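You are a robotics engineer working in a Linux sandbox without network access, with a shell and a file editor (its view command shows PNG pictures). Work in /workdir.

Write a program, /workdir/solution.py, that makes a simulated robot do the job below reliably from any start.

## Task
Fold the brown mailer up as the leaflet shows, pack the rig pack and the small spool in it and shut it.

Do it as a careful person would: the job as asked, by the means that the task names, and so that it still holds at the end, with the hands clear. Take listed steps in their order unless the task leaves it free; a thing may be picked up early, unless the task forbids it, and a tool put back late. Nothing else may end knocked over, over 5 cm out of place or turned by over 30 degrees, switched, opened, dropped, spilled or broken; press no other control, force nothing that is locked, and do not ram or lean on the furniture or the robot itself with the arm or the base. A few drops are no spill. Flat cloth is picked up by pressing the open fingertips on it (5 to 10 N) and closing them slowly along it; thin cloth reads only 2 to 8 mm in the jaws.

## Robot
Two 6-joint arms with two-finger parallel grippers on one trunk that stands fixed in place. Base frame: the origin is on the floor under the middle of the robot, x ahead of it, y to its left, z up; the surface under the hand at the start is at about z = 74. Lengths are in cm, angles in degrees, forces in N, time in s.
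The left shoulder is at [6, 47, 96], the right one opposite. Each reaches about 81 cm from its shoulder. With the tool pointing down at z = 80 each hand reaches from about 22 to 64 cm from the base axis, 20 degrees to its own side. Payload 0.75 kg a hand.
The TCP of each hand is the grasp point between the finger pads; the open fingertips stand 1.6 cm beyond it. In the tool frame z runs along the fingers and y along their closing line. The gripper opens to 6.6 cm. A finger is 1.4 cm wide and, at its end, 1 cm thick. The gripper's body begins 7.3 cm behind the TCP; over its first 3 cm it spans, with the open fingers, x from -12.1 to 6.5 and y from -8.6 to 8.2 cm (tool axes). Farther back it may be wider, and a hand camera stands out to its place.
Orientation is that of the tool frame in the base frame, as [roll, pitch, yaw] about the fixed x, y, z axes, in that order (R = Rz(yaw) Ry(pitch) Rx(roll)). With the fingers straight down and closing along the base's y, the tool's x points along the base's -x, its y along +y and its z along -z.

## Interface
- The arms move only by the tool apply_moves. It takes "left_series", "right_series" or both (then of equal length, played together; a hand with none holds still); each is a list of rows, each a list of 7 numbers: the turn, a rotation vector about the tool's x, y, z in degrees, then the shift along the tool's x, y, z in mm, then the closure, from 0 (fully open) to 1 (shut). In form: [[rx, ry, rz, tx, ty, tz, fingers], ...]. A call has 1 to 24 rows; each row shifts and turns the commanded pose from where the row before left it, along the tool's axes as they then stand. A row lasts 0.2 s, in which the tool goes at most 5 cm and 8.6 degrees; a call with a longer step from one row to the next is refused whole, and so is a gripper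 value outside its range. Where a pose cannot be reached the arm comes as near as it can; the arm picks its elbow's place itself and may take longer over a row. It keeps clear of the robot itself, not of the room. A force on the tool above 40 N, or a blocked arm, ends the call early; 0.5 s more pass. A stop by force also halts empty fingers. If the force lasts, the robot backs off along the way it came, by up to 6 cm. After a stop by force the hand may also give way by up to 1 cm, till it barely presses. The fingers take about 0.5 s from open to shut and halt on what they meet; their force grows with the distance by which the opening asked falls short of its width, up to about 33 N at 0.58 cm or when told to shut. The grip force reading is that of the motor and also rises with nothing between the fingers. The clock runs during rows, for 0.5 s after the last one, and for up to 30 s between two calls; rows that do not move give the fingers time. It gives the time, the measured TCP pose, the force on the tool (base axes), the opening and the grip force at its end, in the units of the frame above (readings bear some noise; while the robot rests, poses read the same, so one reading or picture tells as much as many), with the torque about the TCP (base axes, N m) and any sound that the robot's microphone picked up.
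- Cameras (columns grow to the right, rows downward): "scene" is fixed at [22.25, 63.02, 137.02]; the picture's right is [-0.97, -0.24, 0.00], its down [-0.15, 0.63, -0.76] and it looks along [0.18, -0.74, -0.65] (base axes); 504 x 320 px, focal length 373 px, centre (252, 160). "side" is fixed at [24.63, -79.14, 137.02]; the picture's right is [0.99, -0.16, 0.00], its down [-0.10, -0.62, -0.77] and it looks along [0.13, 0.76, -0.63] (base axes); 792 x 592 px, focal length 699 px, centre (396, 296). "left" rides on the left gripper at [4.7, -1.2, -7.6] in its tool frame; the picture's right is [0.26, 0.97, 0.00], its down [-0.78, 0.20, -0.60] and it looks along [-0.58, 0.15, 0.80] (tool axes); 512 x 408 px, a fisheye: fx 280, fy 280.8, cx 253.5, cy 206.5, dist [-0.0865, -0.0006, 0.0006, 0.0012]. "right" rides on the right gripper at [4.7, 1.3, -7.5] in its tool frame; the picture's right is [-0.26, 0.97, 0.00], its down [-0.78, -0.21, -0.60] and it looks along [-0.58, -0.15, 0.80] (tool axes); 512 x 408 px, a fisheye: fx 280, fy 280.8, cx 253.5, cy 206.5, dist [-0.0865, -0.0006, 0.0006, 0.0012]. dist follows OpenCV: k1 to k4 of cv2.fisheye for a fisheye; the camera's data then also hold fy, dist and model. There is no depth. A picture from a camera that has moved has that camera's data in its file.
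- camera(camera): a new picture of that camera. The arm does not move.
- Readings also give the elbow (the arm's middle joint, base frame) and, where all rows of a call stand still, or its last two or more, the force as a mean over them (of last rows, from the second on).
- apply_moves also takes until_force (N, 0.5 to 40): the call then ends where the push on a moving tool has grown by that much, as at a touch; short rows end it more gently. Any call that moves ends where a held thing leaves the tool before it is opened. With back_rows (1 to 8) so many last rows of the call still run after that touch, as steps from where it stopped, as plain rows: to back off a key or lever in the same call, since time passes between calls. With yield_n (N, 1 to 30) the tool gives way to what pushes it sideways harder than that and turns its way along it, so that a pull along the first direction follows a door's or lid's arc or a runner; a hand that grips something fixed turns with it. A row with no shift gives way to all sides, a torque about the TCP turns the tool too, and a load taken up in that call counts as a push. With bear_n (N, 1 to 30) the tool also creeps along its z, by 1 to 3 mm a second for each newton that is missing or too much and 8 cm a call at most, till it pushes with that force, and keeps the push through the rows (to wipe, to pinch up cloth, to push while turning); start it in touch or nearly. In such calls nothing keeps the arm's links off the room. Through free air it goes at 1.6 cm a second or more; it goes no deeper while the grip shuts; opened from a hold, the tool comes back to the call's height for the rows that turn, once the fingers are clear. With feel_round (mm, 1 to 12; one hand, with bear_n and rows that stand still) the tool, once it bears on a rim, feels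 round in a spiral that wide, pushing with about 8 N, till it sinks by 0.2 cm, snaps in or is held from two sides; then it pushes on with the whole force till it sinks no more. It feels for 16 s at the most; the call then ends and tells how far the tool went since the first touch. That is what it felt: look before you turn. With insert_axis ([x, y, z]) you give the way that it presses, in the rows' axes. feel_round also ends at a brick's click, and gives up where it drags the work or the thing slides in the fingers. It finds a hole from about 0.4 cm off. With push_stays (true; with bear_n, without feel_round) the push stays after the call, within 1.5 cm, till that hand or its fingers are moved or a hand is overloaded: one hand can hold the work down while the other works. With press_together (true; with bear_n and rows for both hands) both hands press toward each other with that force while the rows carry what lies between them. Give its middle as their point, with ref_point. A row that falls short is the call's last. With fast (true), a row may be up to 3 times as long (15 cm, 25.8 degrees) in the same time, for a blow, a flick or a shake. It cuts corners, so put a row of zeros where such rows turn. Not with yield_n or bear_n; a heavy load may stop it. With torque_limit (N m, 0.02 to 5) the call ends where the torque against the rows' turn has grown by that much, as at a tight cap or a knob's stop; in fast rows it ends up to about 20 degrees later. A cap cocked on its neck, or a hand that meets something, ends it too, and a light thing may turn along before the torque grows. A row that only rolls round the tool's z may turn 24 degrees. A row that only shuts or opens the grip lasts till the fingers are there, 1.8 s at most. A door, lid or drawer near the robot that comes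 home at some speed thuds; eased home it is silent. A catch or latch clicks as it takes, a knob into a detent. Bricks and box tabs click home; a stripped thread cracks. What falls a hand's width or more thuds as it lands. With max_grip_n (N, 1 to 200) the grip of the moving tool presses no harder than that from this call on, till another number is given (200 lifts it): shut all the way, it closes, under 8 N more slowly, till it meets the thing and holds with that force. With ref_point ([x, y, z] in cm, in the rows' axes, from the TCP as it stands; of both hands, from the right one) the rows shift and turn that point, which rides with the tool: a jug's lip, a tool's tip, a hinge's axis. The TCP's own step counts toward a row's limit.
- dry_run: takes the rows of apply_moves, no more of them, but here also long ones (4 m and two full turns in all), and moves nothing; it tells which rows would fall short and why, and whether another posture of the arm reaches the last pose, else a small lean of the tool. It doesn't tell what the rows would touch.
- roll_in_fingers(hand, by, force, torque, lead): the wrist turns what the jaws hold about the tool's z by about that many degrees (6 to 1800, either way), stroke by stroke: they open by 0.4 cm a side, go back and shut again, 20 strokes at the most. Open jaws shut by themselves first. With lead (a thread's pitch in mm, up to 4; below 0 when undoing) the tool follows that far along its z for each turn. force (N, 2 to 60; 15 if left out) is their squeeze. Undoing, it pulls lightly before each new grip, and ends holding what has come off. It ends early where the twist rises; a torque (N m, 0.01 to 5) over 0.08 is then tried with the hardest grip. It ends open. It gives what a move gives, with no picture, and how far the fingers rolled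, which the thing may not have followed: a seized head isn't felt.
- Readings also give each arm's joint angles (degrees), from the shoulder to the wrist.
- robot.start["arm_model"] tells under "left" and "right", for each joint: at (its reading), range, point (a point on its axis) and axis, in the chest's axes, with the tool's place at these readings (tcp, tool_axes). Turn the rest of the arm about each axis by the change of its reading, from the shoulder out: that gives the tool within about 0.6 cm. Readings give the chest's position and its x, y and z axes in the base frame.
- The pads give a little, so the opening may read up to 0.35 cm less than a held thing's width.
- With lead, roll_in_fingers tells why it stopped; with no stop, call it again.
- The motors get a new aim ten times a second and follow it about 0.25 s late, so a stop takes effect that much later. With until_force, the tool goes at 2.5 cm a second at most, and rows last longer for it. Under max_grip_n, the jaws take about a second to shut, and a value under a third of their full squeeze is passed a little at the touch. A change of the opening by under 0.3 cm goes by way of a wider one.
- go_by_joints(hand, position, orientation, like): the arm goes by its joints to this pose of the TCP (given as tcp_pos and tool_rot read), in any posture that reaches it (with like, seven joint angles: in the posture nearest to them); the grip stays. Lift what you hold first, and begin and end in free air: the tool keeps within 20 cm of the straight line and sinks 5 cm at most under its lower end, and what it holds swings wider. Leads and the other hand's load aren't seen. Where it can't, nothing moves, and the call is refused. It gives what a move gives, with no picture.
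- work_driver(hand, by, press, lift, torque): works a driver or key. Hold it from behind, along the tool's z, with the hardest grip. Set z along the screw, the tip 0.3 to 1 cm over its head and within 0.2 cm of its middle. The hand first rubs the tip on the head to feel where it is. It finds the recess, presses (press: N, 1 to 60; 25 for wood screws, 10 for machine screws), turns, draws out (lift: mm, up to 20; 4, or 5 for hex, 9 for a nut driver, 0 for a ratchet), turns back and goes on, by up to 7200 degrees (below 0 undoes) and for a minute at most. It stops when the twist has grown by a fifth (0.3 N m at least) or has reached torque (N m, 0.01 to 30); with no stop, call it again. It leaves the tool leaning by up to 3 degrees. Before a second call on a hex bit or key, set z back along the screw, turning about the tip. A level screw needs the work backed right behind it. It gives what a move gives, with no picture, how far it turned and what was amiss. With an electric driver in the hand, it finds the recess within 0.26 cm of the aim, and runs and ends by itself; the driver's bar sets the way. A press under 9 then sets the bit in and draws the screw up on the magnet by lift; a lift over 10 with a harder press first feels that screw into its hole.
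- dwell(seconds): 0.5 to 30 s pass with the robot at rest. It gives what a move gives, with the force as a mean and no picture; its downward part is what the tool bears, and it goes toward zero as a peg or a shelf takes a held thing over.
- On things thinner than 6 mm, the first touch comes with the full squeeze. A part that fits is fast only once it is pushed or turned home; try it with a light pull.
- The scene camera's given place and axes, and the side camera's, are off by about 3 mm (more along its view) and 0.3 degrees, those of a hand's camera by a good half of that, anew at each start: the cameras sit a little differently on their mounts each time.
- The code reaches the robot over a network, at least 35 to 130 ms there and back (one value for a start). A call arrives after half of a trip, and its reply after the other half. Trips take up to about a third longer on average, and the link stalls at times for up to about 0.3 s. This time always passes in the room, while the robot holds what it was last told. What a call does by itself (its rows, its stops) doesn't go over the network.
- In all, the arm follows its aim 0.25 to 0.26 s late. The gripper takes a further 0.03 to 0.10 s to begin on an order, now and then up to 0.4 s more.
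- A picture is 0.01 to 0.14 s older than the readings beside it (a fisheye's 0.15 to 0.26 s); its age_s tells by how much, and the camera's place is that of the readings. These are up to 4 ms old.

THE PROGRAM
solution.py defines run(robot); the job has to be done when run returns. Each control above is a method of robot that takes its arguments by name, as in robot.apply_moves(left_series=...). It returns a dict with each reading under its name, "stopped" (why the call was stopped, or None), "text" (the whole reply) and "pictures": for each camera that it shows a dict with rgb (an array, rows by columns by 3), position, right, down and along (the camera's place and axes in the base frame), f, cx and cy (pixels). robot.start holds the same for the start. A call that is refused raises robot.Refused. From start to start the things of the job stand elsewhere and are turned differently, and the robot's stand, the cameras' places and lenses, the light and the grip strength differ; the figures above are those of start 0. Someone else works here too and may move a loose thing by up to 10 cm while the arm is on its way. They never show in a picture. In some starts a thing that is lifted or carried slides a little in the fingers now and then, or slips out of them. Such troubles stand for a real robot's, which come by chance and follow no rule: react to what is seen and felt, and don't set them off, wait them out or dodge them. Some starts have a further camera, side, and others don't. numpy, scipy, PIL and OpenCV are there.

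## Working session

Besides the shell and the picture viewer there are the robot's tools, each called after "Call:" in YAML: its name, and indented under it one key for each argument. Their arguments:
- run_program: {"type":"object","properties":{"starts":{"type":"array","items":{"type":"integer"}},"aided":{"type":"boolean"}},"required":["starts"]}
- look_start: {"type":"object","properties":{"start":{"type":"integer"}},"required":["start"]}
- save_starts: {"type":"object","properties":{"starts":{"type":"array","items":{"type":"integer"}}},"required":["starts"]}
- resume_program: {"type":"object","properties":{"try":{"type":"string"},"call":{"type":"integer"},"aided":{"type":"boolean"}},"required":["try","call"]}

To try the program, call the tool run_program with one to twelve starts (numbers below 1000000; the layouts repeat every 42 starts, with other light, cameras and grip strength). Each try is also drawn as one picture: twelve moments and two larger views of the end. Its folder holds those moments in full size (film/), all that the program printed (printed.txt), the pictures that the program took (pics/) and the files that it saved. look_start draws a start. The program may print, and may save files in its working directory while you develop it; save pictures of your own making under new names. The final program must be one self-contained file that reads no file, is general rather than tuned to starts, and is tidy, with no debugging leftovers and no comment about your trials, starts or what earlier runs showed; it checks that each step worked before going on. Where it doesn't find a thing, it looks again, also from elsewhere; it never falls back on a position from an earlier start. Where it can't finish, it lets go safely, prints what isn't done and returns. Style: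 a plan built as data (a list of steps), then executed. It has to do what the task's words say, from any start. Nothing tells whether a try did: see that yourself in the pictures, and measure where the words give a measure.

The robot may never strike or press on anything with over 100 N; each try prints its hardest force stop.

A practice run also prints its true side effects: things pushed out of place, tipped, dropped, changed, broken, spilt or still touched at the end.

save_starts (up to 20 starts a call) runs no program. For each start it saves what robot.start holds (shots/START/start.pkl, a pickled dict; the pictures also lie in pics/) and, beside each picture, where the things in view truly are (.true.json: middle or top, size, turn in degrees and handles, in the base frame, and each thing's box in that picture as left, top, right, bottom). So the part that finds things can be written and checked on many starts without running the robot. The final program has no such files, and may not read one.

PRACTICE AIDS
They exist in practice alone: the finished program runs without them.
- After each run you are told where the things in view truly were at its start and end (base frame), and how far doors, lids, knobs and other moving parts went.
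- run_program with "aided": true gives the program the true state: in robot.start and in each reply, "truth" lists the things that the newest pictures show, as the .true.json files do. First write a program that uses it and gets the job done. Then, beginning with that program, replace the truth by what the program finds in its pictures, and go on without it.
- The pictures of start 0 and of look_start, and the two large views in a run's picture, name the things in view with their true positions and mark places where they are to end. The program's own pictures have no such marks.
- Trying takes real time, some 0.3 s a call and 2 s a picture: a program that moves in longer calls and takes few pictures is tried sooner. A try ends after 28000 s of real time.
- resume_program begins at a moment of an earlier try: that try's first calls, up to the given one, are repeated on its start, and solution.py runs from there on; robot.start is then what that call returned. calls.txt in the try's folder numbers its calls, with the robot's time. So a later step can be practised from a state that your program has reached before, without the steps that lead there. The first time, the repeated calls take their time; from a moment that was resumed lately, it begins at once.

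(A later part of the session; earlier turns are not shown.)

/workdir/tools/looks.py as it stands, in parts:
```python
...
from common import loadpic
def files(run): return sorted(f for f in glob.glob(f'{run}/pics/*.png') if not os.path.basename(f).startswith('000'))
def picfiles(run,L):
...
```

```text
truly, at the start (base frame, cm): brown mailer middle [40.8, 21.3, 74.1], turned -84.0 degrees; rig pack middle [50.8, -17.6, 75.7], turned 145.0 degrees; brown mailer inside top [41.2, 21.3, 74.3], turned -84.0 degrees; small spool middle [56.1, -10.0, 75.7], turned 145.0 degrees; brown mailer front wall middle [32.8, 20.5, 74.1], turned to 0.0 degrees (shut 90.0, open 0.0); brown mailer right front ear middle [34.0, 9.8, 74.1], turned to -0.0 degrees (shut 90.0, open 0.0); brown mailer left front ear middle [31.8, 31.2, 74.1], turned to -0.0 degrees (shut 90.0, open 0.0); brown mailer right outer wall middle [42.0, 9.6, 74.1], turned to -0.0 degrees (shut 90.0, open 0.0); brown mailer back wall middle [48.8, 22.1, 74.1], turned to -0.0 degrees (shut 90.0, open 0.0); brown mailer left outer wall middle [39.6, 33.0, 74.1], turned to -0.0 degrees (shut 90.0, open 0.0); rig keeper middle [41.0, -78.0, 75.3], turned -90.0 degrees; brown mailer right wall top middle [42.3, 6.4, 74.1], turned to -0.0 degrees (shut 90.0, open 0.0); brown mailer right back ear middle [49.7, 11.4, 74.1], turned to 0.0 degrees (shut 90.0, open 0.0); brown mailer left wall top middle [39.3, 36.2, 74.1], turned to -0.0 degrees (shut 90.0, open 0.0); blue lead weight middle [42.0, -52.2, 75.7], turned -80.0 degrees; brown mailer left back ear middle [47.6, 32.8, 74.1], turned to 0.0 degrees (shut 90.0, open 0.0)
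truly, at the end (base frame, cm): brown mailer middle [40.5, -35.9, 83.5], turned -89.0 degrees; rig pack middle [54.0, -20.4, 75.7], turned 173.0 degrees; brown mailer inside top [40.9, -35.7, 83.6], turned -89.0 degrees; small spool middle [56.1, -10.0, 75.7], turned 145.0 degrees; brown mailer right inner wall middle [40.7, -39.5, 100.5], turned to -32.4 degrees (shut 90.0, open 0.0); brown mailer right wall top middle [40.7, -39.7, 97.4], turned to 30.6 degrees (shut 90.0, open 0.0); brown mailer right outer wall middle [40.6, -40.0, 94.2], turned to 31.1 degrees (shut 90.0, open 0.0); brown mailer right front ear middle [37.4, -37.4, 92.4], turned to 90.1 degrees (shut 90.0, open 0.0); brown mailer right back ear middle [43.7, -37.5, 92.5], turned to 86.5 degrees (shut 90.0, open 0.0); brown mailer right lid wing middle [49.3, -32.0, 96.6], turned to 23.8 degrees (shut 90.0, open 0.0); brown mailer front wall middle [35.1, -33.4, 85.0], turned to 84.8 degrees (shut 90.0, open 0.0); brown mailer back wall middle [45.8, -33.3, 84.9], turned to 86.5 degrees (shut 90.0, open 0.0); brown mailer lid middle [49.7, -27.9, 87.8], turned to -44.5 degrees (shut 90.0, open 0.0); brown mailer tuck flap middle [55.4, -23.5, 90.2], turned to -0.8 degrees (shut 90.0, open 0.0); brown mailer left inner wall middle [40.4, -29.3, 77.9], turned to 89.2 degrees (shut 90.0, open 0.0); brown mailer left wall top middle [40.4, -26.7, 78.9], turned to 90.1 degrees (shut 90.0, open 0.0)
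truly, parts that move: brown mailer front wall turns from 90 (shut) to 0 (open) degrees: 0 at the start, 0 to 155.2 on the way, 84.8 at the end; brown mailer right front ear turns from 90 (shut) to 0 (open) degrees: -0 at the start, -50.9 to 157.4 on the way, 90.1 at the end; brown mailer left front ear turns from 90 (shut) to 0 (open) degrees: -0 at the start, -50.9 to 139.9 on the way, 89.4 at the end; brown mailer right outer wall turns from 90 (shut) to 0 (open) degrees: -0 at the start, -0.1 to 91.4 on the way, 31.1 at the end; brown mailer back wall turns from 90 (shut) to 0 (open) degrees: -0 at the start, -0 to 132.7 on the way, 86.5 at the end; brown mailer left outer wall turns from 90 (shut) to 0 (open) degrees: -0 at the start, -0 to 90.5 on the way, 89.5 at the end; brown mailer right wall top turns from 90 (shut) to 0 (open) degrees: -0 at the start, -5 to 80.1 on the way, 30.6 at the end; brown mailer right back ear turns from 90 (shut) to 0 (open) degrees: 0 at the start, -2.3 to 151.8 on the way, 86.5 at the end
0 s: survey
72 s: drag
84 s: ratchet back earL
97 s: ratchet back earL
110 s: ratchet front
Trying again: stopped in row 3 (left hand): the force on the tool passed its limit at 40 N (the readings are from after the stop); the commanded pose is now the measured one.
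127 s: ratchet front
141 s: ratchet front
153 s: crease front
195 s: carry
214 s: raise back
249 s: hold back
263 s: recline
282 s: fold ear back earL
304 s: fold ear front earL
324 s: fold ear front earL
344 s: right front
362 s: close left
388 s: seat L
398 s: tip up
418 s: fold ear back earR
438 s: fold ear front earR
461 s: close right
Trying again: stopped in row 15 (right hand): the force on the tool passed its limit at 41 N (the readings are from after the stop); the commanded pose is now the measured one.
485 s: tip up
Trying again: the mailer is not where it should be.
Still the mailer is not where it should be.
576 s: tip up
Trying again: the mailer is not where it should be.
Still the mailer is not where it should be.
668 s: tip up
Trying again: the mailer is not where it should be.
Still the mailer is not where it should be.
739 s: tip up
Trying again: the mailer is not where it should be.
Still the mailer is not where it should be.
Not done: closing the right side, packing the rig pack, packing the small spool, folding the wings and the tuck flap in and shutting the lid.

start 122: the program ran to its end; ended at 901 s after 558 calls; force stops 1, the hardest at 40 N; side effects: none; picture: runs/097_start122/film.png
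truly, at the start (base frame, cm): brown mailer middle [38.0, 9.4, 74.1], turned -84.0 degrees; rig pack middle [46.3, -26.9, 75.7], turned 136.0 degrees; brown mailer inside top [38.4, 9.5, 74.3], turned -84.0 degrees; small spool middle [52.8, -20.3, 75.7], turned 136.0 degrees; brown mailer left outer wall middle [36.8, 21.1, 74.1], turned to -0.0 degrees (shut 90.0, open 0.0); brown mailer left back ear middle [44.8, 20.9, 74.1], turned to 0.0 degrees (shut 90.0, open 0.0); brown mailer left wall top middle [36.5, 24.4, 74.1], turned to -0.0 degrees (shut 90.0, open 0.0); brown mailer back wall middle [46.0, 10.2, 74.1], turned to -0.0 degrees (shut 90.0, open 0.0); brown mailer left front ear middle [29.0, 19.4, 74.1], turned to -0.0 degrees (shut 90.0, open 0.0); brown mailer front wall middle [30.0, 8.7, 74.1], turned to 0.0 degrees (shut 90.0, open 0.0); brown mailer left inner wall middle [36.2, 27.5, 74.1], turned to -0.0 degrees (shut 90.0, open 0.0); yellow lead weight middle [34.6, -59.7, 75.7], turned -104.0 degrees; brown mailer left lid wing middle [52.9, 20.8, 74.1], turned to 0.0 degrees (shut 90.0, open 0.0); blue lead weight middle [42.0, -62.2, 75.7], turned -80.0 degrees; brown mailer lid middle [53.8, 11.0, 74.1], turned to -0.0 degrees (shut 90.0, open 0.0); rig keeper middle [41.0, -88.0, 75.3], turned -90.0 degrees
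truly, at the end (base frame, cm): brown mailer middle [31.5, 9.9, 74.1], turned -98.0 degrees; blue beaded hook middle [41.2, -42.6, 75.6], turned -96.0 degrees; yellow beaded hook middle [32.7, -40.8, 75.6], turned -82.0 degrees; red beaded hook middle [50.9, -41.2, 75.6], turned -76.0 degrees; blue rig braid middle [42.0, -52.8, 75.0]; yellow rig braid middle [34.0, -51.3, 75.0]; rig parts board middle [42.0, -52.5, 74.7], turned -90.0 degrees; red rig braid middle [50.8, -51.9, 75.0]; brown mailer left wall top middle [32.8, 18.3, 80.0], turned to 89.3 degrees (shut 90.0, open 0.0); brown mailer left outer wall middle [32.8, 18.6, 77.1], turned to 89.5 degrees (shut 90.0, open 0.0); order board middle [49.5, -23.7, 74.4], turned 136.0 degrees; yellow lead weight middle [34.6, -59.7, 75.7], turned -104.0 degrees; brown mailer left lid wing middle [33.1, 17.3, 77.6], turned to 93.1 degrees (shut 90.0, open 0.0); brown mailer left inner wall middle [32.7, 17.9, 77.1], turned to 90.0 degrees (shut 90.0, open 0.0); brown mailer left front ear middle [29.6, 18.8, 77.1], turned to 89.4 degrees (shut 90.0, open 0.0); blue lead weight middle [42.0, -62.2, 75.7], turned -80.0 degrees
truly, parts that move: brown mailer left outer wall turns from 90 (shut) to 0 (open) degrees: -0 at the start, -0 to 90.6 on the way, 89.5 at the end; brown mailer left back ear turns from 90 (shut) to 0 (open) degrees: 0 at the start, -15.1 to 154.6 on the way, 89.4 at the end; brown mailer left wall top turns from 90 (shut) to 0 (open) degrees: -0 at the start, -0 to 97.7 on the way, 89.3 at the end; brown mailer back wall turns from 90 (shut) to 0 (open) degrees: -0 at the start, -0.1 to 134.9 on the way, 87.8 at the end; brown mailer left front ear turns from 90 (shut) to 0 (open) degrees: -0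 at the start, -44 to 141 on the way, 89.4 at the end; brown mailer front wall turns from 90 (shut) to 0 (open) degrees: 0 at the start, 0 to 153.2 on the way, 83.8 at the end; brown mailer left inner wall turns from 90 (shut) to 0 (open) degrees: -0 at the start, -0 to 112.1 on the way, 90 at the end; brown mailer left lid wing turns from 90 (shut) to 0 (open) degrees: 0 at the start, 0 to 163.1 on the way, 93.1 at the end
0 s: survey
76 s: drag
88 s: ratchet back earL
100 s: ratchet back earL
112 s: carry
127 s: ratchet front
Trying again: stopped in row 3 (left hand): the force on the tool passed its limit at 40 N (the readings are from after the stop); the commanded pose is now the measured one.
144 s: ratchet front
158 s: ratchet front
169 s: crease front
211 s: raise back
245 s: hold back
258 s: recline
276 s: fold ear back earL
299 s: fold ear front earL
322 s: right front
342 s: close left
368 s: seat L
378 s: tip up
394 s: fold ear back earR
413 s: fold ear front earR
435 s: fold ear front earR
455 s: close right
492 s: seat R
502 s: pack rig pack
535 s: pack small spool
561 s: hold lid
581 s: clasp lid
604 s: fold wing
620 s: curl tuck
643 s: prop
657 s: tuck in
Trying again: stopped (left hand): the held thing left the tool; the commanded pose is now the measured one.
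668 s: hold down
697 s: clasp lid
724 s: curl tuck
743 s: prop
756 s: tuck in
Trying again: stopped (left hand): the held thing left the tool; the commanded pose is now the measured one.
767 s: hold down
804 s: clasp lid
828 s: curl tuck
847 s: prop
857 s: tuck in
879 s: press lid

start 123: the program ran to its end; ended at 747 s after 459 calls; force stops 0; side effects: none; picture: runs/097_start123/film.png
truly, at the start (base frame, cm): brown mailer middle [33.2, 20.9, 74.1], turned -61.0 degrees; rig pack middle [41.1, -15.3, 75.7], turned 75.0 degrees; brown mailer inside top [33.5, 21.1, 74.3], turned -61.0 degrees; small spool middle [50.1, -17.8, 75.7], turned 75.0 degrees; brown mailer back wall middle [40.2, 24.8, 74.1], turned to -0.0 degrees (shut 90.0, open 0.0); brown mailer left back ear middle [34.9, 34.1, 74.1], turned to 0.0 degrees (shut 90.0, open 0.0); order board middle [45.4, -16.5, 74.4], turned 75.0 degrees; brown mailer lid middle [47.1, 28.6, 74.1], turned to -0.0 degrees (shut 90.0, open 0.0); brown mailer left lid wing middle [42.4, 37.2, 74.1], turned to 0.0 degrees (shut 90.0, open 0.0); brown mailer right inner wall middle [41.9, 5.0, 74.1], turned to -0.0 degrees (shut 90.0, open 0.0); brown mailer left outer wall middle [27.5, 31.2, 74.1], turned to -0.0 degrees (shut 90.0, open 0.0); brown mailer right front ear middle [31.4, 7.7, 74.1], turned to -0.0 degrees (shut 90.0, open 0.0); brown mailer right wall top middle [40.4, 7.7, 74.1], turned to -0.0 degrees (shut 90.0, open 0.0); brown mailer left wall top middle [25.9, 34.0, 74.1], turned to -0.0 degrees (shut 90.0, open 0.0); brown mailer right back ear middle [45.3, 15.3, 74.1], turned to 0.0 degrees (shut 90.0, open 0.0); brown mailer left inner wall middle [24.4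, 36.8, 74.1], turned to -0.0 degrees (shut 90.0, open 0.0)
truly, at the end (base frame, cm): brown mailer middle [31.8, 10.3, 74.1], turned -98.0 degrees; blue rig braid middle [37.0, -42.8, 75.0]; red rig braid middle [45.8, -41.9, 75.0]; blue beaded hook middle [36.2, -32.6, 75.6], turned -96.0 degrees; red beaded hook middle [45.9, -31.2, 75.6], turned -76.0 degrees; rig parts board middle [37.0, -42.5, 74.7], turned -90.0 degrees; red lead weight middle [46.0, -50.7, 75.7], turned -95.0 degrees; yellow rig braid middle [29.0, -41.3, 75.0]; blue lead weight middle [37.0, -52.2, 75.7], turned -80.0 degrees; yellow lead weight middle [29.6, -49.7, 75.7], turned -104.0 degrees; yellow beaded hook middle [27.7, -30.8, 75.6], turned -82.0 degrees; brown mailer left wall top middle [33.0, 18.7, 80.0], turned to 88.7 degrees (shut 90.0, open 0.0); brown mailer left outer wall middle [33.1, 19.1, 77.1], turned to 89.5 degrees (shut 90.0, open 0.0); brown mailer left lid wing middle [33.4, 17.6, 77.7], turned to 96.0 degrees (shut 90.0, open 0.0); brown mailer left inner wall middle [33.0, 18.4, 77.1], turned to 90.6 degrees (shut 90.0, open 0.0); brown mailer left front ear middle [29.8, 19.2, 77.1], turned to 89.4 degrees (shut 90.0, open 0.0)
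truly, parts that move: brown mailer back wall turns from 90 (shut) to 0 (open) degrees: -0 at the start, -0.2 to 134.1 on the way, 86.8 at the end; brown mailer left back ear turns from 90 (shut) to 0 (open) degrees: 0 at the start, -14.9 to 167 on the way, 89.4 at the end; brown mailer lid turns from 90 (shut) to 0 (open) degrees: -0 at the start, -81.5 to 94.9 on the way, 94.9 at the end; brown mailer left lid wing turns from 90 (shut) to 0 (open) degrees: 0 at the start, 0 to 167.3 on the way, 96 at the end; brown mailer right inner wall turns from 90 (shut) to 0 (open) degrees: -0 at the start, -0 to 109.9 on the way, 88.2 at the end; brown mailer left outer wall turns from 90 (shut) to 0 (open) degrees: -0 at the start, -0 to 90.5 on the way, 89.5 at the end; brown mailer right front ear turns from 90 (shut) to 0 (open) degrees: -0 at the start, -34.9 to 150 on the way, 89.4 at the end; brown mailer right wall top turns from 90 (shut) to 0 (open) degrees: -0 at the start, -0 to 98.1 on the way, 91.1 at the end
0 s: survey
69 s: drag
81 s: ratchet back earL
95 s: ratchet back earL
107 s: carry
124 s: ratchet front
138 s: ratchet front
150 s: ratchet front
162 s: crease front
201 s: raise back
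245 s: hold back
283 s: recline
299 s: fold ear back earL
321 s: fold ear front earL
342 s: fold ear front earL
359 s: right front
376 s: close left
401 s: seat L
411 s: tip up
434 s: fold ear back earR
452 s: fold ear front earR
472 s: fold ear front earR
491 s: close right
527 s: seat R
536 s: pack rig pack
571 s: pack small spool
601 s: hold lid
630 s: clasp lid
652 s: fold wing
667 s: curl tuck
689 s: prop
706 s: tuck in
726 s: press lid

start 124: the program ran to its end; ended at 813 s after 463 calls; force stops 0; side effects: none; picture: runs/097_start124/film.png
truly, at the start (base frame, cm): brown mailer middle [34.9, 20.3, 74.1], turned -65.0 degrees; rig pack middle [35.3, -9.9, 75.7], turned 74.0 degrees; brown mailer inside top [35.3, 20.5, 74.3], turned -65.0 degrees; small spool middle [44.2, -12.5, 75.7], turned 74.0 degrees; order board middle [39.6, -11.2, 74.4], turned 74.0 degrees; brown mailer right inner wall middle [42.4, 3.8, 74.1], turned to -0.0 degrees (shut 90.0, open 0.0); brown mailer right front ear middle [32.2, 7.2, 74.1], turned to -0.0 degrees (shut 90.0, open 0.0); brown mailer right wall top middle [41.1, 6.7, 74.1], turned to -0.0 degrees (shut 90.0, open 0.0); brown mailer left lid wing middle [45.3, 35.9, 74.1], turned to 0.0 degrees (shut 90.0, open 0.0); brown mailer left back ear middle [37.6, 33.4, 74.1], turned to 0.0 degrees (shut 90.0, open 0.0); brown mailer lid middle [49.4, 26.9, 74.1], turned to -0.0 degrees (shut 90.0, open 0.0); brown mailer right outer wall middle [39.8, 9.6, 74.1], turned to -0.0 degrees (shut 90.0, open 0.0); brown mailer back wall middle [42.2, 23.7, 74.1], turned to -0.0 degrees (shut 90.0, open 0.0); brown mailer left outer wall middle [30.0, 31.0, 74.1], turned to -0.0 degrees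 (shut 90.0, open 0.0); brown mailer tuck flap middle [56.2, 30.1, 74.1], turned to -0.0 degrees (shut 90.0, open 0.0); brown mailer left wall top middle [28.6, 33.9, 74.1], turned to -0.0 degrees (shut 90.0, open 0.0)
truly, at the end (base frame, cm): brown mailer middle [30.7, 10.9, 74.1], turned -100.0 degrees; blue rig braid middle [37.0, -42.8, 75.0]; blue beaded hook middle [36.2, -32.6, 75.6], turned -96.0 degrees; red rig braid middle [45.8, -41.9, 75.0]; red beaded hook middle [45.9, -31.2, 75.6], turned -76.0 degrees; rig parts board middle [37.0, -42.5, 74.7], turned -90.0 degrees; red lead weight middle [46.0, -50.7, 75.7], turned -95.0 degrees; yellow rig braid middle [29.0, -41.3, 75.0]; blue lead weight middle [37.0, -52.2, 75.7], turned -80.0 degrees; yellow lead weight middle [29.6, -49.7, 75.7], turned -104.0 degrees; yellow beaded hook middle [27.7, -30.8, 75.6], turned -82.0 degrees; brown mailer left wall top middle [32.1, 19.3, 80.0], turned to 88.0 degrees (shut 90.0, open 0.0); brown mailer left back ear middle [35.2, 18.8, 77.1], turned to 89.4 degrees (shut 90.0, open 0.0); brown mailer left outer wall middle [32.2, 19.6, 77.1], turned to 89.5 degrees (shut 90.0, open 0.0); brown mailer left lid wing middle [32.6, 18.2, 77.6], turned to 93.6 degrees (shut 90.0, open 0.0); brown mailer left inner wall middle [32.1, 18.9, 77.2], turned to 91.3 degrees (shut 90.0, open 0.0)
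truly, parts that move: brown mailer right inner wall turns from 90 (shut) to 0 (open) degrees: -0 at the start, -0 to 109.1 on the way, 87.7 at the end; brown mailer right front ear turns from 90 (shut) to 0 (open) degrees: -0 at the start, -39.9 to 160.7 on the way, 89.4 at the end; brown mailer right wall top turns from 90 (shut) to 0 (open) degrees: -0 at the start, -0.8 to 98.3 on the way, 91.6 at the end; brown mailer left lid wing turns from 90 (shut) to 0 (open) degrees: 0 at the start, 0 to 162.5 on the way, 93.6 at the end; brown mailer left back ear turns from 90 (shut) to 0 (open) degrees: 0 at the start, -15.1 to 159.8 on the way, 89.4 at the end; brown mailer lid turns from 90 (shut) to 0 (open) degrees: -0 at the start, -81 to 96.9 on the way, 96.9 at the end; brown mailer right outer wall turns from 90 (shut) to 0 (open) degrees: -0 at the start, -1.9 to 90.5 on the way, 89.5 at the end; brown mailer back wall turns from 90 (shut) to 0 (open) degrees: -0 at the start, -0.2 to 134.3 on the way, 85.7 at the end
0 s: survey
72 s: ratchet back earL
89 s: ratchet back earL
102 s: ratchet front
117 s: ratchet front
130 s: crease front
172 s: carry
189 s: raise back
226 s: raise back
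255 s: hold back
272 s: recline
288 s: fold ear back earL
340 s: fold ear front earL
360 s: fold ear front earL
379 s: right front
397 s: close left
423 s: seat L
433 s: tip up
450 s: fold ear back earR
470 s: fold ear front earR
490 s: fold ear front earR
509 s: fold ear front earR
527 s: fold ear front earR
546 s: close right
586 s: seat R
596 s: pack rig pack
624 s: pack small spool
656 s: hold lid
686 s: clasp lid
705 s: fold wing
730 s: curl tuck
754 s: prop
769 s: tuck in
791 s: press lid

start 125: the program ran to its end; ended at 695 s after 445 calls; force stops 0; side effects: post board was pushed out of place; picture: runs/097_start125/film.png
truly, at the start (base frame, cm): brown mailer middle [39.7, 26.3, 74.1], turned -67.0 degrees; rig pack middle [47.4, -12.4, 75.7], turned -141.0 degrees; brown mailer inside top [40.1, 26.4, 74.3], turned -67.0 degrees; small spool middle [41.6, -5.2, 75.7], turned -141.0 degrees; order board middle [44.6, -8.9, 74.4], turned -141.0 degrees; brown mailer left outer wall middle [35.1, 37.1, 74.1], turned to -0.0 degrees (shut 90.0, open 0.0); brown mailer left back ear middle [42.8, 39.3, 74.1], turned to 0.0 degrees (shut 90.0, open 0.0); brown mailer left wall top middle [33.8, 40.1, 74.1], turned to -0.0 degrees (shut 90.0, open 0.0); brown mailer left inner wall middle [32.6, 43.0, 74.1], turned to -0.0 degrees (shut 90.0, open 0.0); brown mailer right front ear middle [36.7, 13.3, 74.1], turned to -0.0 degrees (shut 90.0, open 0.0); brown mailer left front ear middle [28.2, 33.0, 74.1], turned to -0.0 degrees (shut 90.0, open 0.0); brown mailer left lid wing middle [50.6, 41.6, 74.1], turned to 0.0 degrees (shut 90.0, open 0.0); brown mailer back wall middle [47.1, 29.5, 74.1], turned to -0.0 degrees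 (shut 90.0, open 0.0); brown mailer right inner wall middle [46.9, 9.6, 74.1], turned to -0.0 degrees (shut 90.0, open 0.0); brown mailer right wall top middle [45.6, 12.5, 74.1], turned to -0.0 degrees (shut 90.0, open 0.0); brown mailer lid middle [54.4, 32.6, 74.1], turned to -0.0 degrees (shut 90.0, open 0.0)
truly, at the end (base frame, cm): brown mailer middle [31.3, 10.9, 74.1], turned -100.0 degrees; blue rig braid middle [42.0, -37.8, 75.0]; yellow lead weight middle [34.6, -44.8, 75.7], turned -104.0 degrees; blue lead weight middle [42.0, -47.3, 75.7], turned -80.0 degrees; rig parts board middle [42.0, -37.5, 74.7], turned -90.0 degrees; yellow rig braid middle [34.1, -36.3, 75.0]; blue beaded hook middle [41.3, -27.6, 75.6], turned -96.0 degrees; red rig braid middle [50.8, -36.9, 75.0]; red lead weight middle [51.0, -45.8, 75.7], turned -95.0 degrees; brown mailer left wall top middle [32.7, 19.3, 79.9], turned to 90.9 degrees (shut 90.0, open 0.0); yellow beaded hook middle [32.8, -25.8, 75.6], turned -82.0 degrees; red beaded hook middle [50.9, -26.2, 75.6], turned -76.0 degrees; brown mailer left outer wall middle [32.8, 19.6, 77.1], turned to 89.5 degrees (shut 90.0, open 0.0); brown mailer left lid wing middle [33.0, 18.3, 77.6], turned to 93.9 degrees (shut 90.0, open 0.0); brown mailer left inner wall middle [32.7, 18.9, 77.1], turned to 88.4 degrees (shut 90.0, open 0.0); brown mailer left front ear middle [29.6, 19.8, 77.1], turned to 89.4 degrees (shut 90.0, open 0.0)
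truly, parts that move: brown mailer left outer wall turns from 90 (shut) to 0 (open) degrees: -0 at the start, -0 to 90.5 on the way, 89.5 at the end; brown mailer left back ear turns from 90 (shut) to 0 (open) degrees: 0 at the start, -16.5 to 161.7 on the way, 89.4 at the end; brown mailer left wall top turns from 90 (shut) to 0 (open) degrees: -0 at the start, -0 to 98.5 on the way, 90.9 at the end; brown mailer left inner wall turns from 90 (shut) to 0 (open) degrees: -0 at the start, -0 to 110.6 on the way, 88.4 at the end; brown mailer right front ear turns from 90 (shut) to 0 (open) degrees: -0 at the start, -43.5 to 144.9 on the way, 89.4 at the end; brown mailer left front ear turns from 90 (shut) to 0 (open) degrees: -0 at the start, -43.5 to 149.5 on the way, 89.4 at the end; brown mailer left lid wing turns from 90 (shut) to 0 (open) degrees: 0 at the start, 0 to 164.7 on the way, 93.9 at the end; brown mailer back wall turns from 90 (shut) to 0 (open) degrees: -0 at the start, -0 to 134.5 on the way, 87.8 at the end
0 s: survey
69 s: drag
81 s: ratchet back earL
94 s: ratchet back earL
106 s: ratchet front
122 s: ratchet front
134 s: ratchet front
147 s: crease front
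189 s: raise back
224 s: hold back
237 s: recline
253 s: fold ear back earL
275 s: fold ear front earL
295 s: fold ear front earL
314 s: right front
330 s: close left
356 s: seat L
366 s: tip up
384 s: fold ear back earR
403 s: fold ear front earR
432 s: fold ear front earR
460 s: close right
491 s: seat R
501 s: pack rig pack
533 s: pack small spool
557 s: hold lid
577 s: clasp lid
600 s: fold wing
615 s: curl tuck
638 s: prop
652 s: tuck in
673 s: press lid

start 126: the program ran to its end; ended at 916 s after 570 calls; force stops 1, the hardest at 40 N; side effects: none; picture: runs/097_start126/film.png
truly, at the start (base frame, cm): brown mailer middle [35.6, 3.3, 74.1], turned -72.0 degrees; rig pack middle [41.0, -31.7, 75.7], turned -92.0 degrees; brown mailer inside top [36.0, 3.5, 74.3], turned -72.0 degrees; small spool middle [31.7, -31.4, 75.7], turned -92.0 degrees; brown mailer front wall middle [28.0, 0.9, 74.1], turned to 0.0 degrees (shut 90.0, open 0.0); brown mailer back wall middle [43.3, 5.8, 74.1], turned to -0.0 degrees (shut 90.0, open 0.0); brown mailer left outer wall middle [32.1, 14.5, 74.1], turned to -0.0 degrees (shut 90.0, open 0.0); brown mailer left front ear middle [24.8, 11.2, 74.1], turned to -0.0 degrees (shut 90.0, open 0.0); brown mailer left back ear middle [39.9, 16.0, 74.1], turned to 0.0 degrees (shut 90.0, open 0.0); order board middle [36.5, -31.6, 74.4], turned -92.0 degrees; brown mailer right outer wall middle [39.2, -7.9, 74.1], turned to -0.0 degrees (shut 90.0, open 0.0); brown mailer left wall top middle [31.1, 17.6, 74.1], turned to -0.0 degrees (shut 90.0, open 0.0); brown mailer right front ear middle [31.3, -9.3, 74.1], turned to -0.0 degrees (shut 90.0, open 0.0); brown mailer right back ear middle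 [46.4, -4.5, 74.1], turned to 0.0 degrees (shut 90.0, open 0.0); brown mailer lid middle [50.8, 8.1, 74.1], turned to -0.0 degrees (shut 90.0, open 0.0); brown mailer right wall top middle [40.1, -11.0, 74.1], turned to -0.0 degrees (shut 90.0, open 0.0)
truly, at the end (base frame, cm): brown mailer middle [31.6, 10.5, 74.1], turned -101.0 degrees; blue beaded hook middle [41.2, -47.6, 75.6], turned -96.0 degrees; yellow beaded hook middle [32.7, -45.8, 75.6], turned -82.0 degrees; red beaded hook middle [50.9, -46.2, 75.6], turned -76.0 degrees; order board middle [36.5, -31.6, 74.4], turned -92.0 degrees; brown mailer left wall top middle [33.2, 18.9, 79.9], turned to 91.0 degrees (shut 90.0, open 0.0); yellow rig braid middle [34.0, -56.3, 75.0]; blue rig braid middle [42.0, -57.8, 75.0]; rig parts board middle [42.0, -57.5, 74.7], turned -90.0 degrees; brown mailer left outer wall middle [33.3, 19.2, 77.1], turned to 89.5 degrees (shut 90.0, open 0.0); brown mailer left back ear middle [36.2, 18.3, 77.0], turned to 89.4 degrees (shut 90.0, open 0.0); brown mailer left lid wing middle [33.6, 17.8, 77.6], turned to 94.2 degrees (shut 90.0, open 0.0); brown mailer left inner wall middle [33.2, 18.5, 77.1], turned to 88.3 degrees (shut 90.0, open 0.0); red rig braid middle [50.8, -56.9, 75.0]; brown mailer left front ear middle [30.1, 19.5, 77.1], turned to 89.4 degrees (shut 90.0, open 0.0); yellow lead weight middle [34.6, -64.7, 75.7], turned -104.0 degrees
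truly, parts that move: brown mailer front wall turns from 90 (shut) to 0 (open) degrees: 0 at the start, 0 to 153.8 on the way, 84.2 at the end; brown mailer back wall turns from 90 (shut) to 0 (open) degrees: -0 at the start, -0.1 to 134.2 on the way, 86.8 at the end; brown mailer left outer wall turns from 90 (shut) to 0 (open) degrees: -0 at the start, -0 to 90.5 on the way, 89.5 at the end; brown mailer left front ear turns from 90 (shut) to 0 (open) degrees: -0 at the start, -46.2 to 144.1 on the way, 89.4 at the end; brown mailer left back ear turns from 90 (shut) to 0 (open) degrees: 0 at the start, -15.6 to 153.2 on the way, 89.4 at the end; brown mailer right outer wall turns from 90 (shut) to 0 (open) degrees: -0 at the start, -0.1 to 90.4 on the way, 89.5 at the end; brown mailer left wall top turns from 90 (shut) to 0 (open) degrees: -0 at the start, -0 to 98.6 on the way, 91 at the end; brown mailer right front ear turns from 90 (shut) to 0 (open) degrees: -0 at the start, -46.2 to 146.1 on the way, 89.4 at the end
0 s: survey
73 s: drag
Trying again: stopped in row 8 (left hand): the force on the tool passed its limit at 40 N (the readings are from after the stop); the commanded pose is now the measured one.
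86 s: drag
95 s: ratchet back earL
106 s: ratchet back earL
117 s: carry
133 s: ratchet front
147 s: ratchet front
158 s: ratchet front
168 s: crease front
209 s: raise back
245 s: hold back
257 s: recline
273 s: fold ear back earL
295 s: fold ear front earL
314 s: fold ear front earL
334 s: right front
352 s: close left
377 s: seat L
387 s: tip up
403 s: fold ear back earR
452 s: fold ear front earR
473 s: close right
508 s: seat R
518 s: pack rig pack
548 s: pack small spool
578 s: hold lid
598 s: clasp lid
620 s: fold wing
635 s: curl tuck
659 s: prop
673 s: tuck in
Trying again: stopped (left hand): the held thing left the tool; the commanded pose is now the measured one.
680 s: hold down
702 s: clasp lid
723 s: curl tuck
742 s: hold down
763 s: clasp lid
784 s: curl tuck
803 s: hold down
824 s: clasp lid
845 s: curl tuck
864 s: prop
876 s: tuck in
894 s: press lid

start 127: the program ran to its end; ended at 752 s after 477 calls; force stops 1, the hardest at 40 N; side effects: none; picture: runs/097_start127/film.png
truly, at the start (base frame, cm): brown mailer middle [32.1, 15.0, 74.1], turned -107.0 degrees; rig pack middle [54.7, -21.8, 75.7], turned -114.0 degrees; brown mailer inside top [32.5, 14.9, 74.3], turned -107.0 degrees; small spool middle [46.2, -18.0, 75.7], turned -114.0 degrees; brown mailer left back ear middle [42.9, 22.9, 74.1], turned to 0.0 degrees (shut 90.0, open 0.0); brown mailer back wall middle [39.8, 12.6, 74.1], turned to -0.0 degrees (shut 90.0, open 0.0); brown mailer left outer wall middle [35.7, 26.2, 74.1], turned to -0.0 degrees (shut 90.0, open 0.0); brown mailer left lid wing middle [50.3, 19.6, 74.1], turned to 0.0 degrees (shut 90.0, open 0.0); brown mailer lid middle [47.4, 10.2, 74.1], turned to -0.0 degrees (shut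 90.0, open 0.0); brown mailer left wall top middle [36.6, 29.3, 74.1], turned to -0.0 degrees (shut 90.0, open 0.0); brown mailer left inner wall middle [37.6, 32.3, 74.1], turned to -0.0 degrees (shut 90.0, open 0.0); brown mailer left front ear middle [27.8, 27.6, 74.1], turned to -0.0 degrees (shut 90.0, open 0.0); brown mailer front wall middle [24.5, 17.4, 74.1], turned to 0.0 degrees (shut 90.0, open 0.0); brown mailer right back ear middle [36.5, 2.4, 74.1], turned to 0.0 degrees (shut 90.0, open 0.0); brown mailer tuck flap middle [54.5, 8.0, 74.1], turned to -0.0 degrees (shut 90.0, open 0.0); brown mailer right lid wing middle [44.4, 0.9, 74.1], turned to 0.0 degrees (shut 90.0, open 0.0)
truly, at the end (base frame, cm): brown mailer middle [31.6, 10.7, 74.1], turned -99.0 degrees; red beaded hook middle [45.9, -36.2, 75.6], turned -76.0 degrees; blue beaded hook middle [36.2, -37.6, 75.6], turned -96.0 degrees; red rig braid middle [45.8, -46.9, 75.0]; blue rig braid middle [37.0, -47.8, 75.0]; rig parts board middle [37.0, -47.5, 74.7], turned -90.0 degrees; yellow beaded hook middle [27.7, -35.8, 75.6], turned -82.0 degrees; yellow rig braid middle [29.0, -46.3, 75.0]; brown mailer left wall top middle [32.9, 19.1, 80.0], turned to 90.5 degrees (shut 90.0, open 0.0); red lead weight middle [46.0, -55.7, 75.7], turned -95.0 degrees; blue lead weight middle [37.0, -57.2, 75.7], turned -80.0 degrees; brown mailer left back ear middle [35.9, 18.6, 77.1], turned to 89.4 degrees (shut 90.0, open 0.0); brown mailer left outer wall middle [32.9, 19.4, 77.1], turned to 89.5 degrees (shut 90.0, open 0.0); yellow lead weight middle [29.6, -54.7, 75.7], turned -104.0 degrees; brown mailer left lid wing middle [33.4, 18.0, 77.6], turned to 94.1 degrees (shut 90.0, open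 0.0); brown mailer left inner wall middle [32.8, 18.7, 77.1], turned to 88.8 degrees (shut 90.0, open 0.0)
truly, parts that move: brown mailer left back ear turns from 90 (shut) to 0 (open) degrees: 0 at the start, -14.9 to 149.8 on the way, 89.4 at the end; brown mailer back wall turns from 90 (shut) to 0 (open) degrees: -0 at the start, -0.1 to 134.6 on the way, 86.1 at the end; brown mailer left outer wall turns from 90 (shut) to 0 (open) degrees: -0 at the start, -0 to 90.5 on the way, 89.5 at the end; brown mailer left lid wing turns from 90 (shut) to 0 (open) degrees: 0 at the start, 0 to 163.4 on the way, 94.1 at the end; brown mailer lid turns from 90 (shut) to 0 (open) degrees: -0 at the start, -84 to 96.6 on the way, 96.6 at the end; brown mailer left wall top turns from 90 (shut) to 0 (open) degrees: -0 at the start, -0.1 to 99.3 on the way, 90.5 at the end; brown mailer left inner wall turns from 90 (shut) to 0 (open) degrees: -0 at the start, -0 to 110.6 on the way, 88.8 at the end; brown mailer left front ear turns from 90 (shut) to 0 (open) degrees: -0 at the start, -41.4 to 150.4 on the way, 89.4 at the end
0 s: survey
72 s: drag
83 s: drag
92 s: ratchet back earL
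104 s: ratchet back earL
116 s: carry
130 s: ratchet front
Trying again: stopped in row 6 (left hand): the force on the tool passed its limit at 40 N (the readings are from after the stop); the commanded pose is now the measured one.
145 s: ratchet front
157 s: ratchet front
169 s: ratchet front
180 s: crease front
221 s: raise back
254 s: hold back
289 s: recline
306 s: fold ear back earL
327 s: fold ear front earL
348 s: fold ear front earL
368 s: right front
386 s: close left
414 s: seat L
424 s: tip up
447 s: fold ear back earR
466 s: fold ear front earR
486 s: fold ear front earR
504 s: close right
538 s: seat R
548 s: pack rig pack
581 s: pack small spool
605 s: hold lid
632 s: clasp lid
654 s: fold wing
673 s: curl tuck
699 s: prop
713 s: tuck in
732 s: press lid
```

View /workdir/runs/097_start125/film.png

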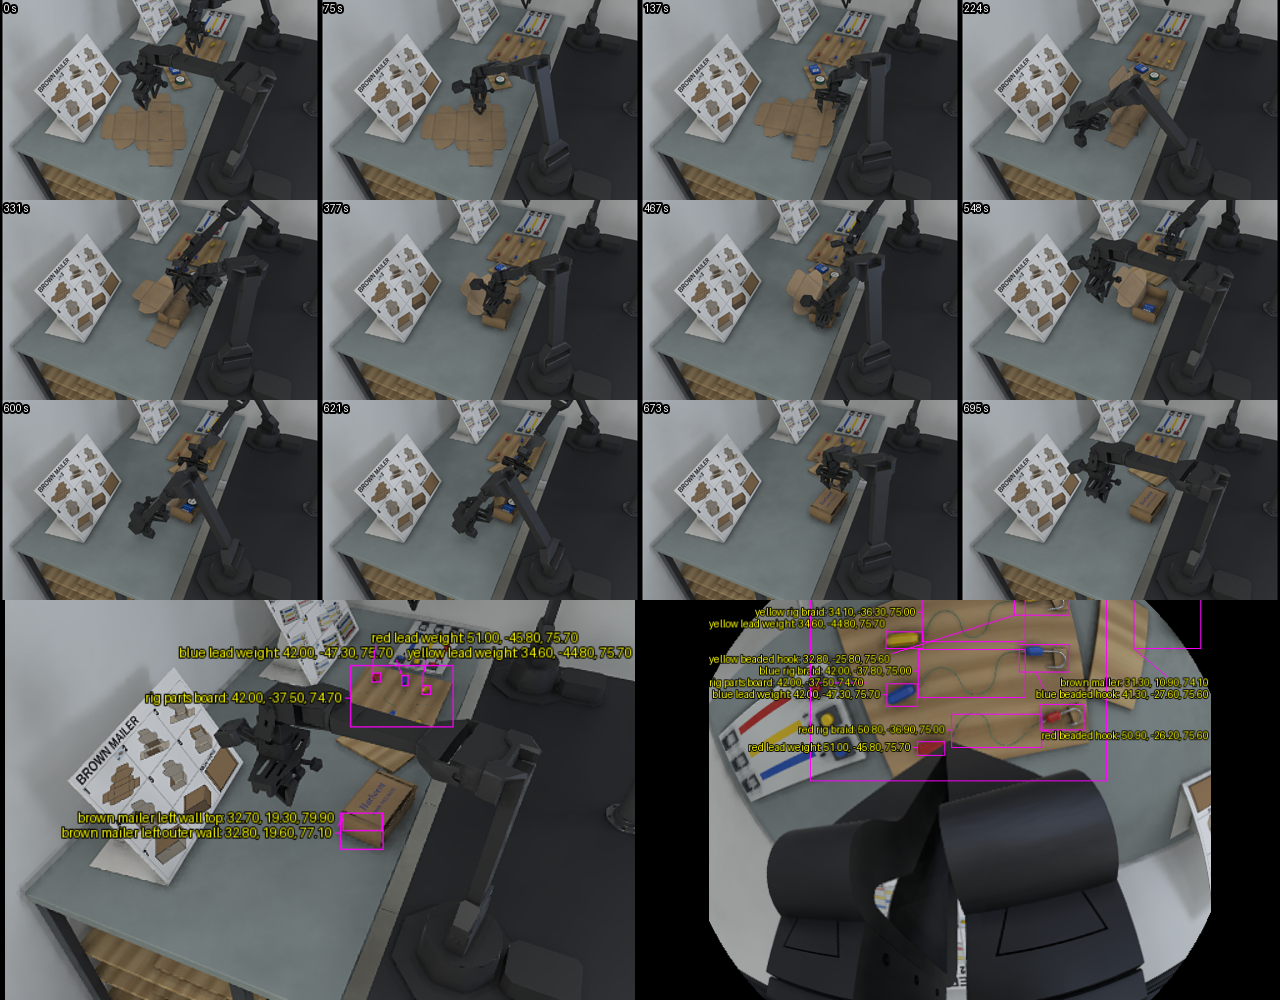

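```bash
cd /workdir && ls runs/097_start125 runs/097_start125/film && ls runs/097_start125/pics | wc -l && head -5 runs/097_start125/calls.txt | cut -c1-250; ls runs/097_start125/pics | head -8; ls tools
```

```text
runs/097_start125:
calls.txt
film
film.png
pics
printed.txt
solution.py

runs/097_start125/film:
00_0s.png
01_75s.png
02_137s.png
03_224s.png
04_331s.png
05_377s.png
06_467s.png
07_548s.png
08_600s.png
09_621s.png
10_673s.png
11_695s.png
498
1 3.7 s apply_moves
2 6.1 s apply_moves
3 7.4 s go_by_joints
4 8.6 s apply_moves
5 8.7 s camera
000_left.json
000_left.png
000_right.json
000_right.png
000_scene.json
000_scene.png
000_side.json
000_side.png
an1.py
an2.py
an3.py
an4.py
common.py
errs.py
evalall.py
evalv.py
final.py
fit0.py
fr.py
items.py
lay.py
lid.py
looks.py
mont.py
p5.py
raw.py
relook.py
sim2d.py
sub.py
summ.py
tab.py
tables.py
tabs2.py
top.py
```

```bash
cd /workdir && cat > tools/strip.py <<'EOF'
"strip.py RUN CAMERA x0 y0 x1 y1 FIRST LAST EVERY OUT [cols] [scale]: crops of a run's pictures with their times"
import sys,glob,cv2,numpy as np
run,cam=sys.argv[1:3]; x0,y0,x1,y1,a,b,ev=map(int,sys.argv[3:10]); cols=int(sys.argv[11]) if len(sys.argv)>11 else 6; sc=float(sys.argv[12]) if len(sys.argv)>12 else 1
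calls=[l.split() for l in open(run+'/calls.txt')]; cams=[c for c in calls if c[3]=='camera']
fs=sorted(glob.glob(run+'/pics/*.png')); nums=sorted({int(f.split('/')[-1][:3]) for f in fs})
T=[]
for f in fs:
    n=int(f.split('/')[-1][:3])
    if cam not in f.split('/')[-1]: continue
    c=cams[n-1] if 0<n<=len(cams) else ['0','0']
    if a<=float(c[1])<=b: T.append((f,c))
T=T[::ev]; ims=[]
for f,c in T:
    im=cv2.resize(cv2.imread(f)[y0:y1,x0:x1],None,fx=sc,fy=sc,interpolation=cv2.INTER_CUBIC); cv2.putText(im,f'{c[1]}s c{c[0]} #{f.split("/")[-1][:3]}',(2,12),0,.42,(0,255,255),1); ims.append(im)
while len(ims)%cols: ims.append(ims[0]*0)
cv2.imwrite(sys.argv[10],np.vstack([np.hstack(ims[i:i+cols]) for i in range(0,len(ims),cols)])); print(len(T),len(cams),nums[-1])
EOF
ls runs/097_start125/pics | grep png | sed -n 1,30p | tr '\n' ' '; grep -c camera runs/097_start125/calls.txt; python tools/strip.py runs/097_start125 side 300 150 700 500 0 700 1 view/s125.png 6 .55; ls runs/097_start125/pics | grep png | tail -2
```

```text
000_left.png 000_right.png 000_scene.png 000_side.png 006_right.png 011_right.png 014_right.png 016_right.png 019_right.png 021_right.png 025_left.png 028_left.png 030_left.png 033_left.png 035_left.png 038_left.png 041_scene.png 042_side.png 043_left.png 046_scene.png 047_side.png 048_left.png 053_scene.png 054_side.png 055_left.png 057_scene.png 058_side.png 059_left.png 066_scene.png 067_side.png 245
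63 245 467
466_side.png
467_left.png
```

```bash
cd /workdir && grep camera runs/097_start125/calls.txt | head -18 | tr '\n' ';'; echo; tail -3 runs/097_start125/calls.txt; cat runs/097_start125/pics/041_scene.json | head -c 900
```

```text
5 8.7 s camera;9 14.0 s camera;11 17.7 s camera;13 22.4 s camera;15 25.3 s camera;17 30.2 s camera;20 38.6 s camera;22 41.8 s camera;24 45.0 s camera;26 48.7 s camera;28 52.0 s camera;30 57.4 s camera;32 69.4 s camera;33 69.5 s camera;34 69.8 s camera;36 75.1 s camera;37 75.2 s camera;38 75.4 s camera;
443 689.5 s camera
444 689.6 s camera
445 695.3 s apply_moves
{"position": [9.0, 101.2, 168.3], "right": [-0.9244, -0.3815, 0.0], "down": [-0.2658, 0.644, -0.7174], "along": [0.2737, -0.6631, -0.6967], "f": 439.6, "cx": 252.0, "cy": 160.0, "age_s": 0.031}
```

```bash
cd /workdir && cat > tools/strip.py <<'EOF'
"strip.py RUN CAMERA x0 y0 x1 y1 FIRST LAST EVERY OUT [cols] [scale]: crops of a run's pictures with their times"
import sys,glob,cv2,numpy as np
run,cam=sys.argv[1:3]; x0,y0,x1,y1,a,b,ev=map(int,sys.argv[3:10]); cols=int(sys.argv[11]) if len(sys.argv)>11 else 6; sc=float(sys.argv[12]) if len(sys.argv)>12 else 1
calls=[l.split() for l in open(run+'/calls.txt')]; cams=[c for c in calls if c[3]=='camera']
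fs=[f for f in sorted(glob.glob(run+'/pics/*.png')) if not f.split('/')[-1].startswith('000')]
T=[(f,c) for f,c in zip(fs,cams) if cam in f.split('/')[-1] and a<=float(c[1])<=b][::ev]; ims=[]
for f,c in T:
    im=cv2.resize(cv2.imread(f)[y0:y1,x0:x1],None,fx=sc,fy=sc,interpolation=cv2.INTER_CUBIC); cv2.putText(im,f'{c[1]}s c{c[0]} #{f.split("/")[-1][:3]}',(2,12),0,.42,(0,255,255),1); ims.append(im)
while len(ims)%cols: ims.append(ims[0]*0)
cv2.imwrite(sys.argv[10],np.vstack([np.hstack(ims[i:i+cols]) for i in range(0,len(ims),cols)])); print(len(T),len(cams),len(fs))
EOF
python tools/strip.py runs/097_start125 side 150 100 650 500 100 700 2 view/s125.png 6 .5
```

```text
28 245 245
```

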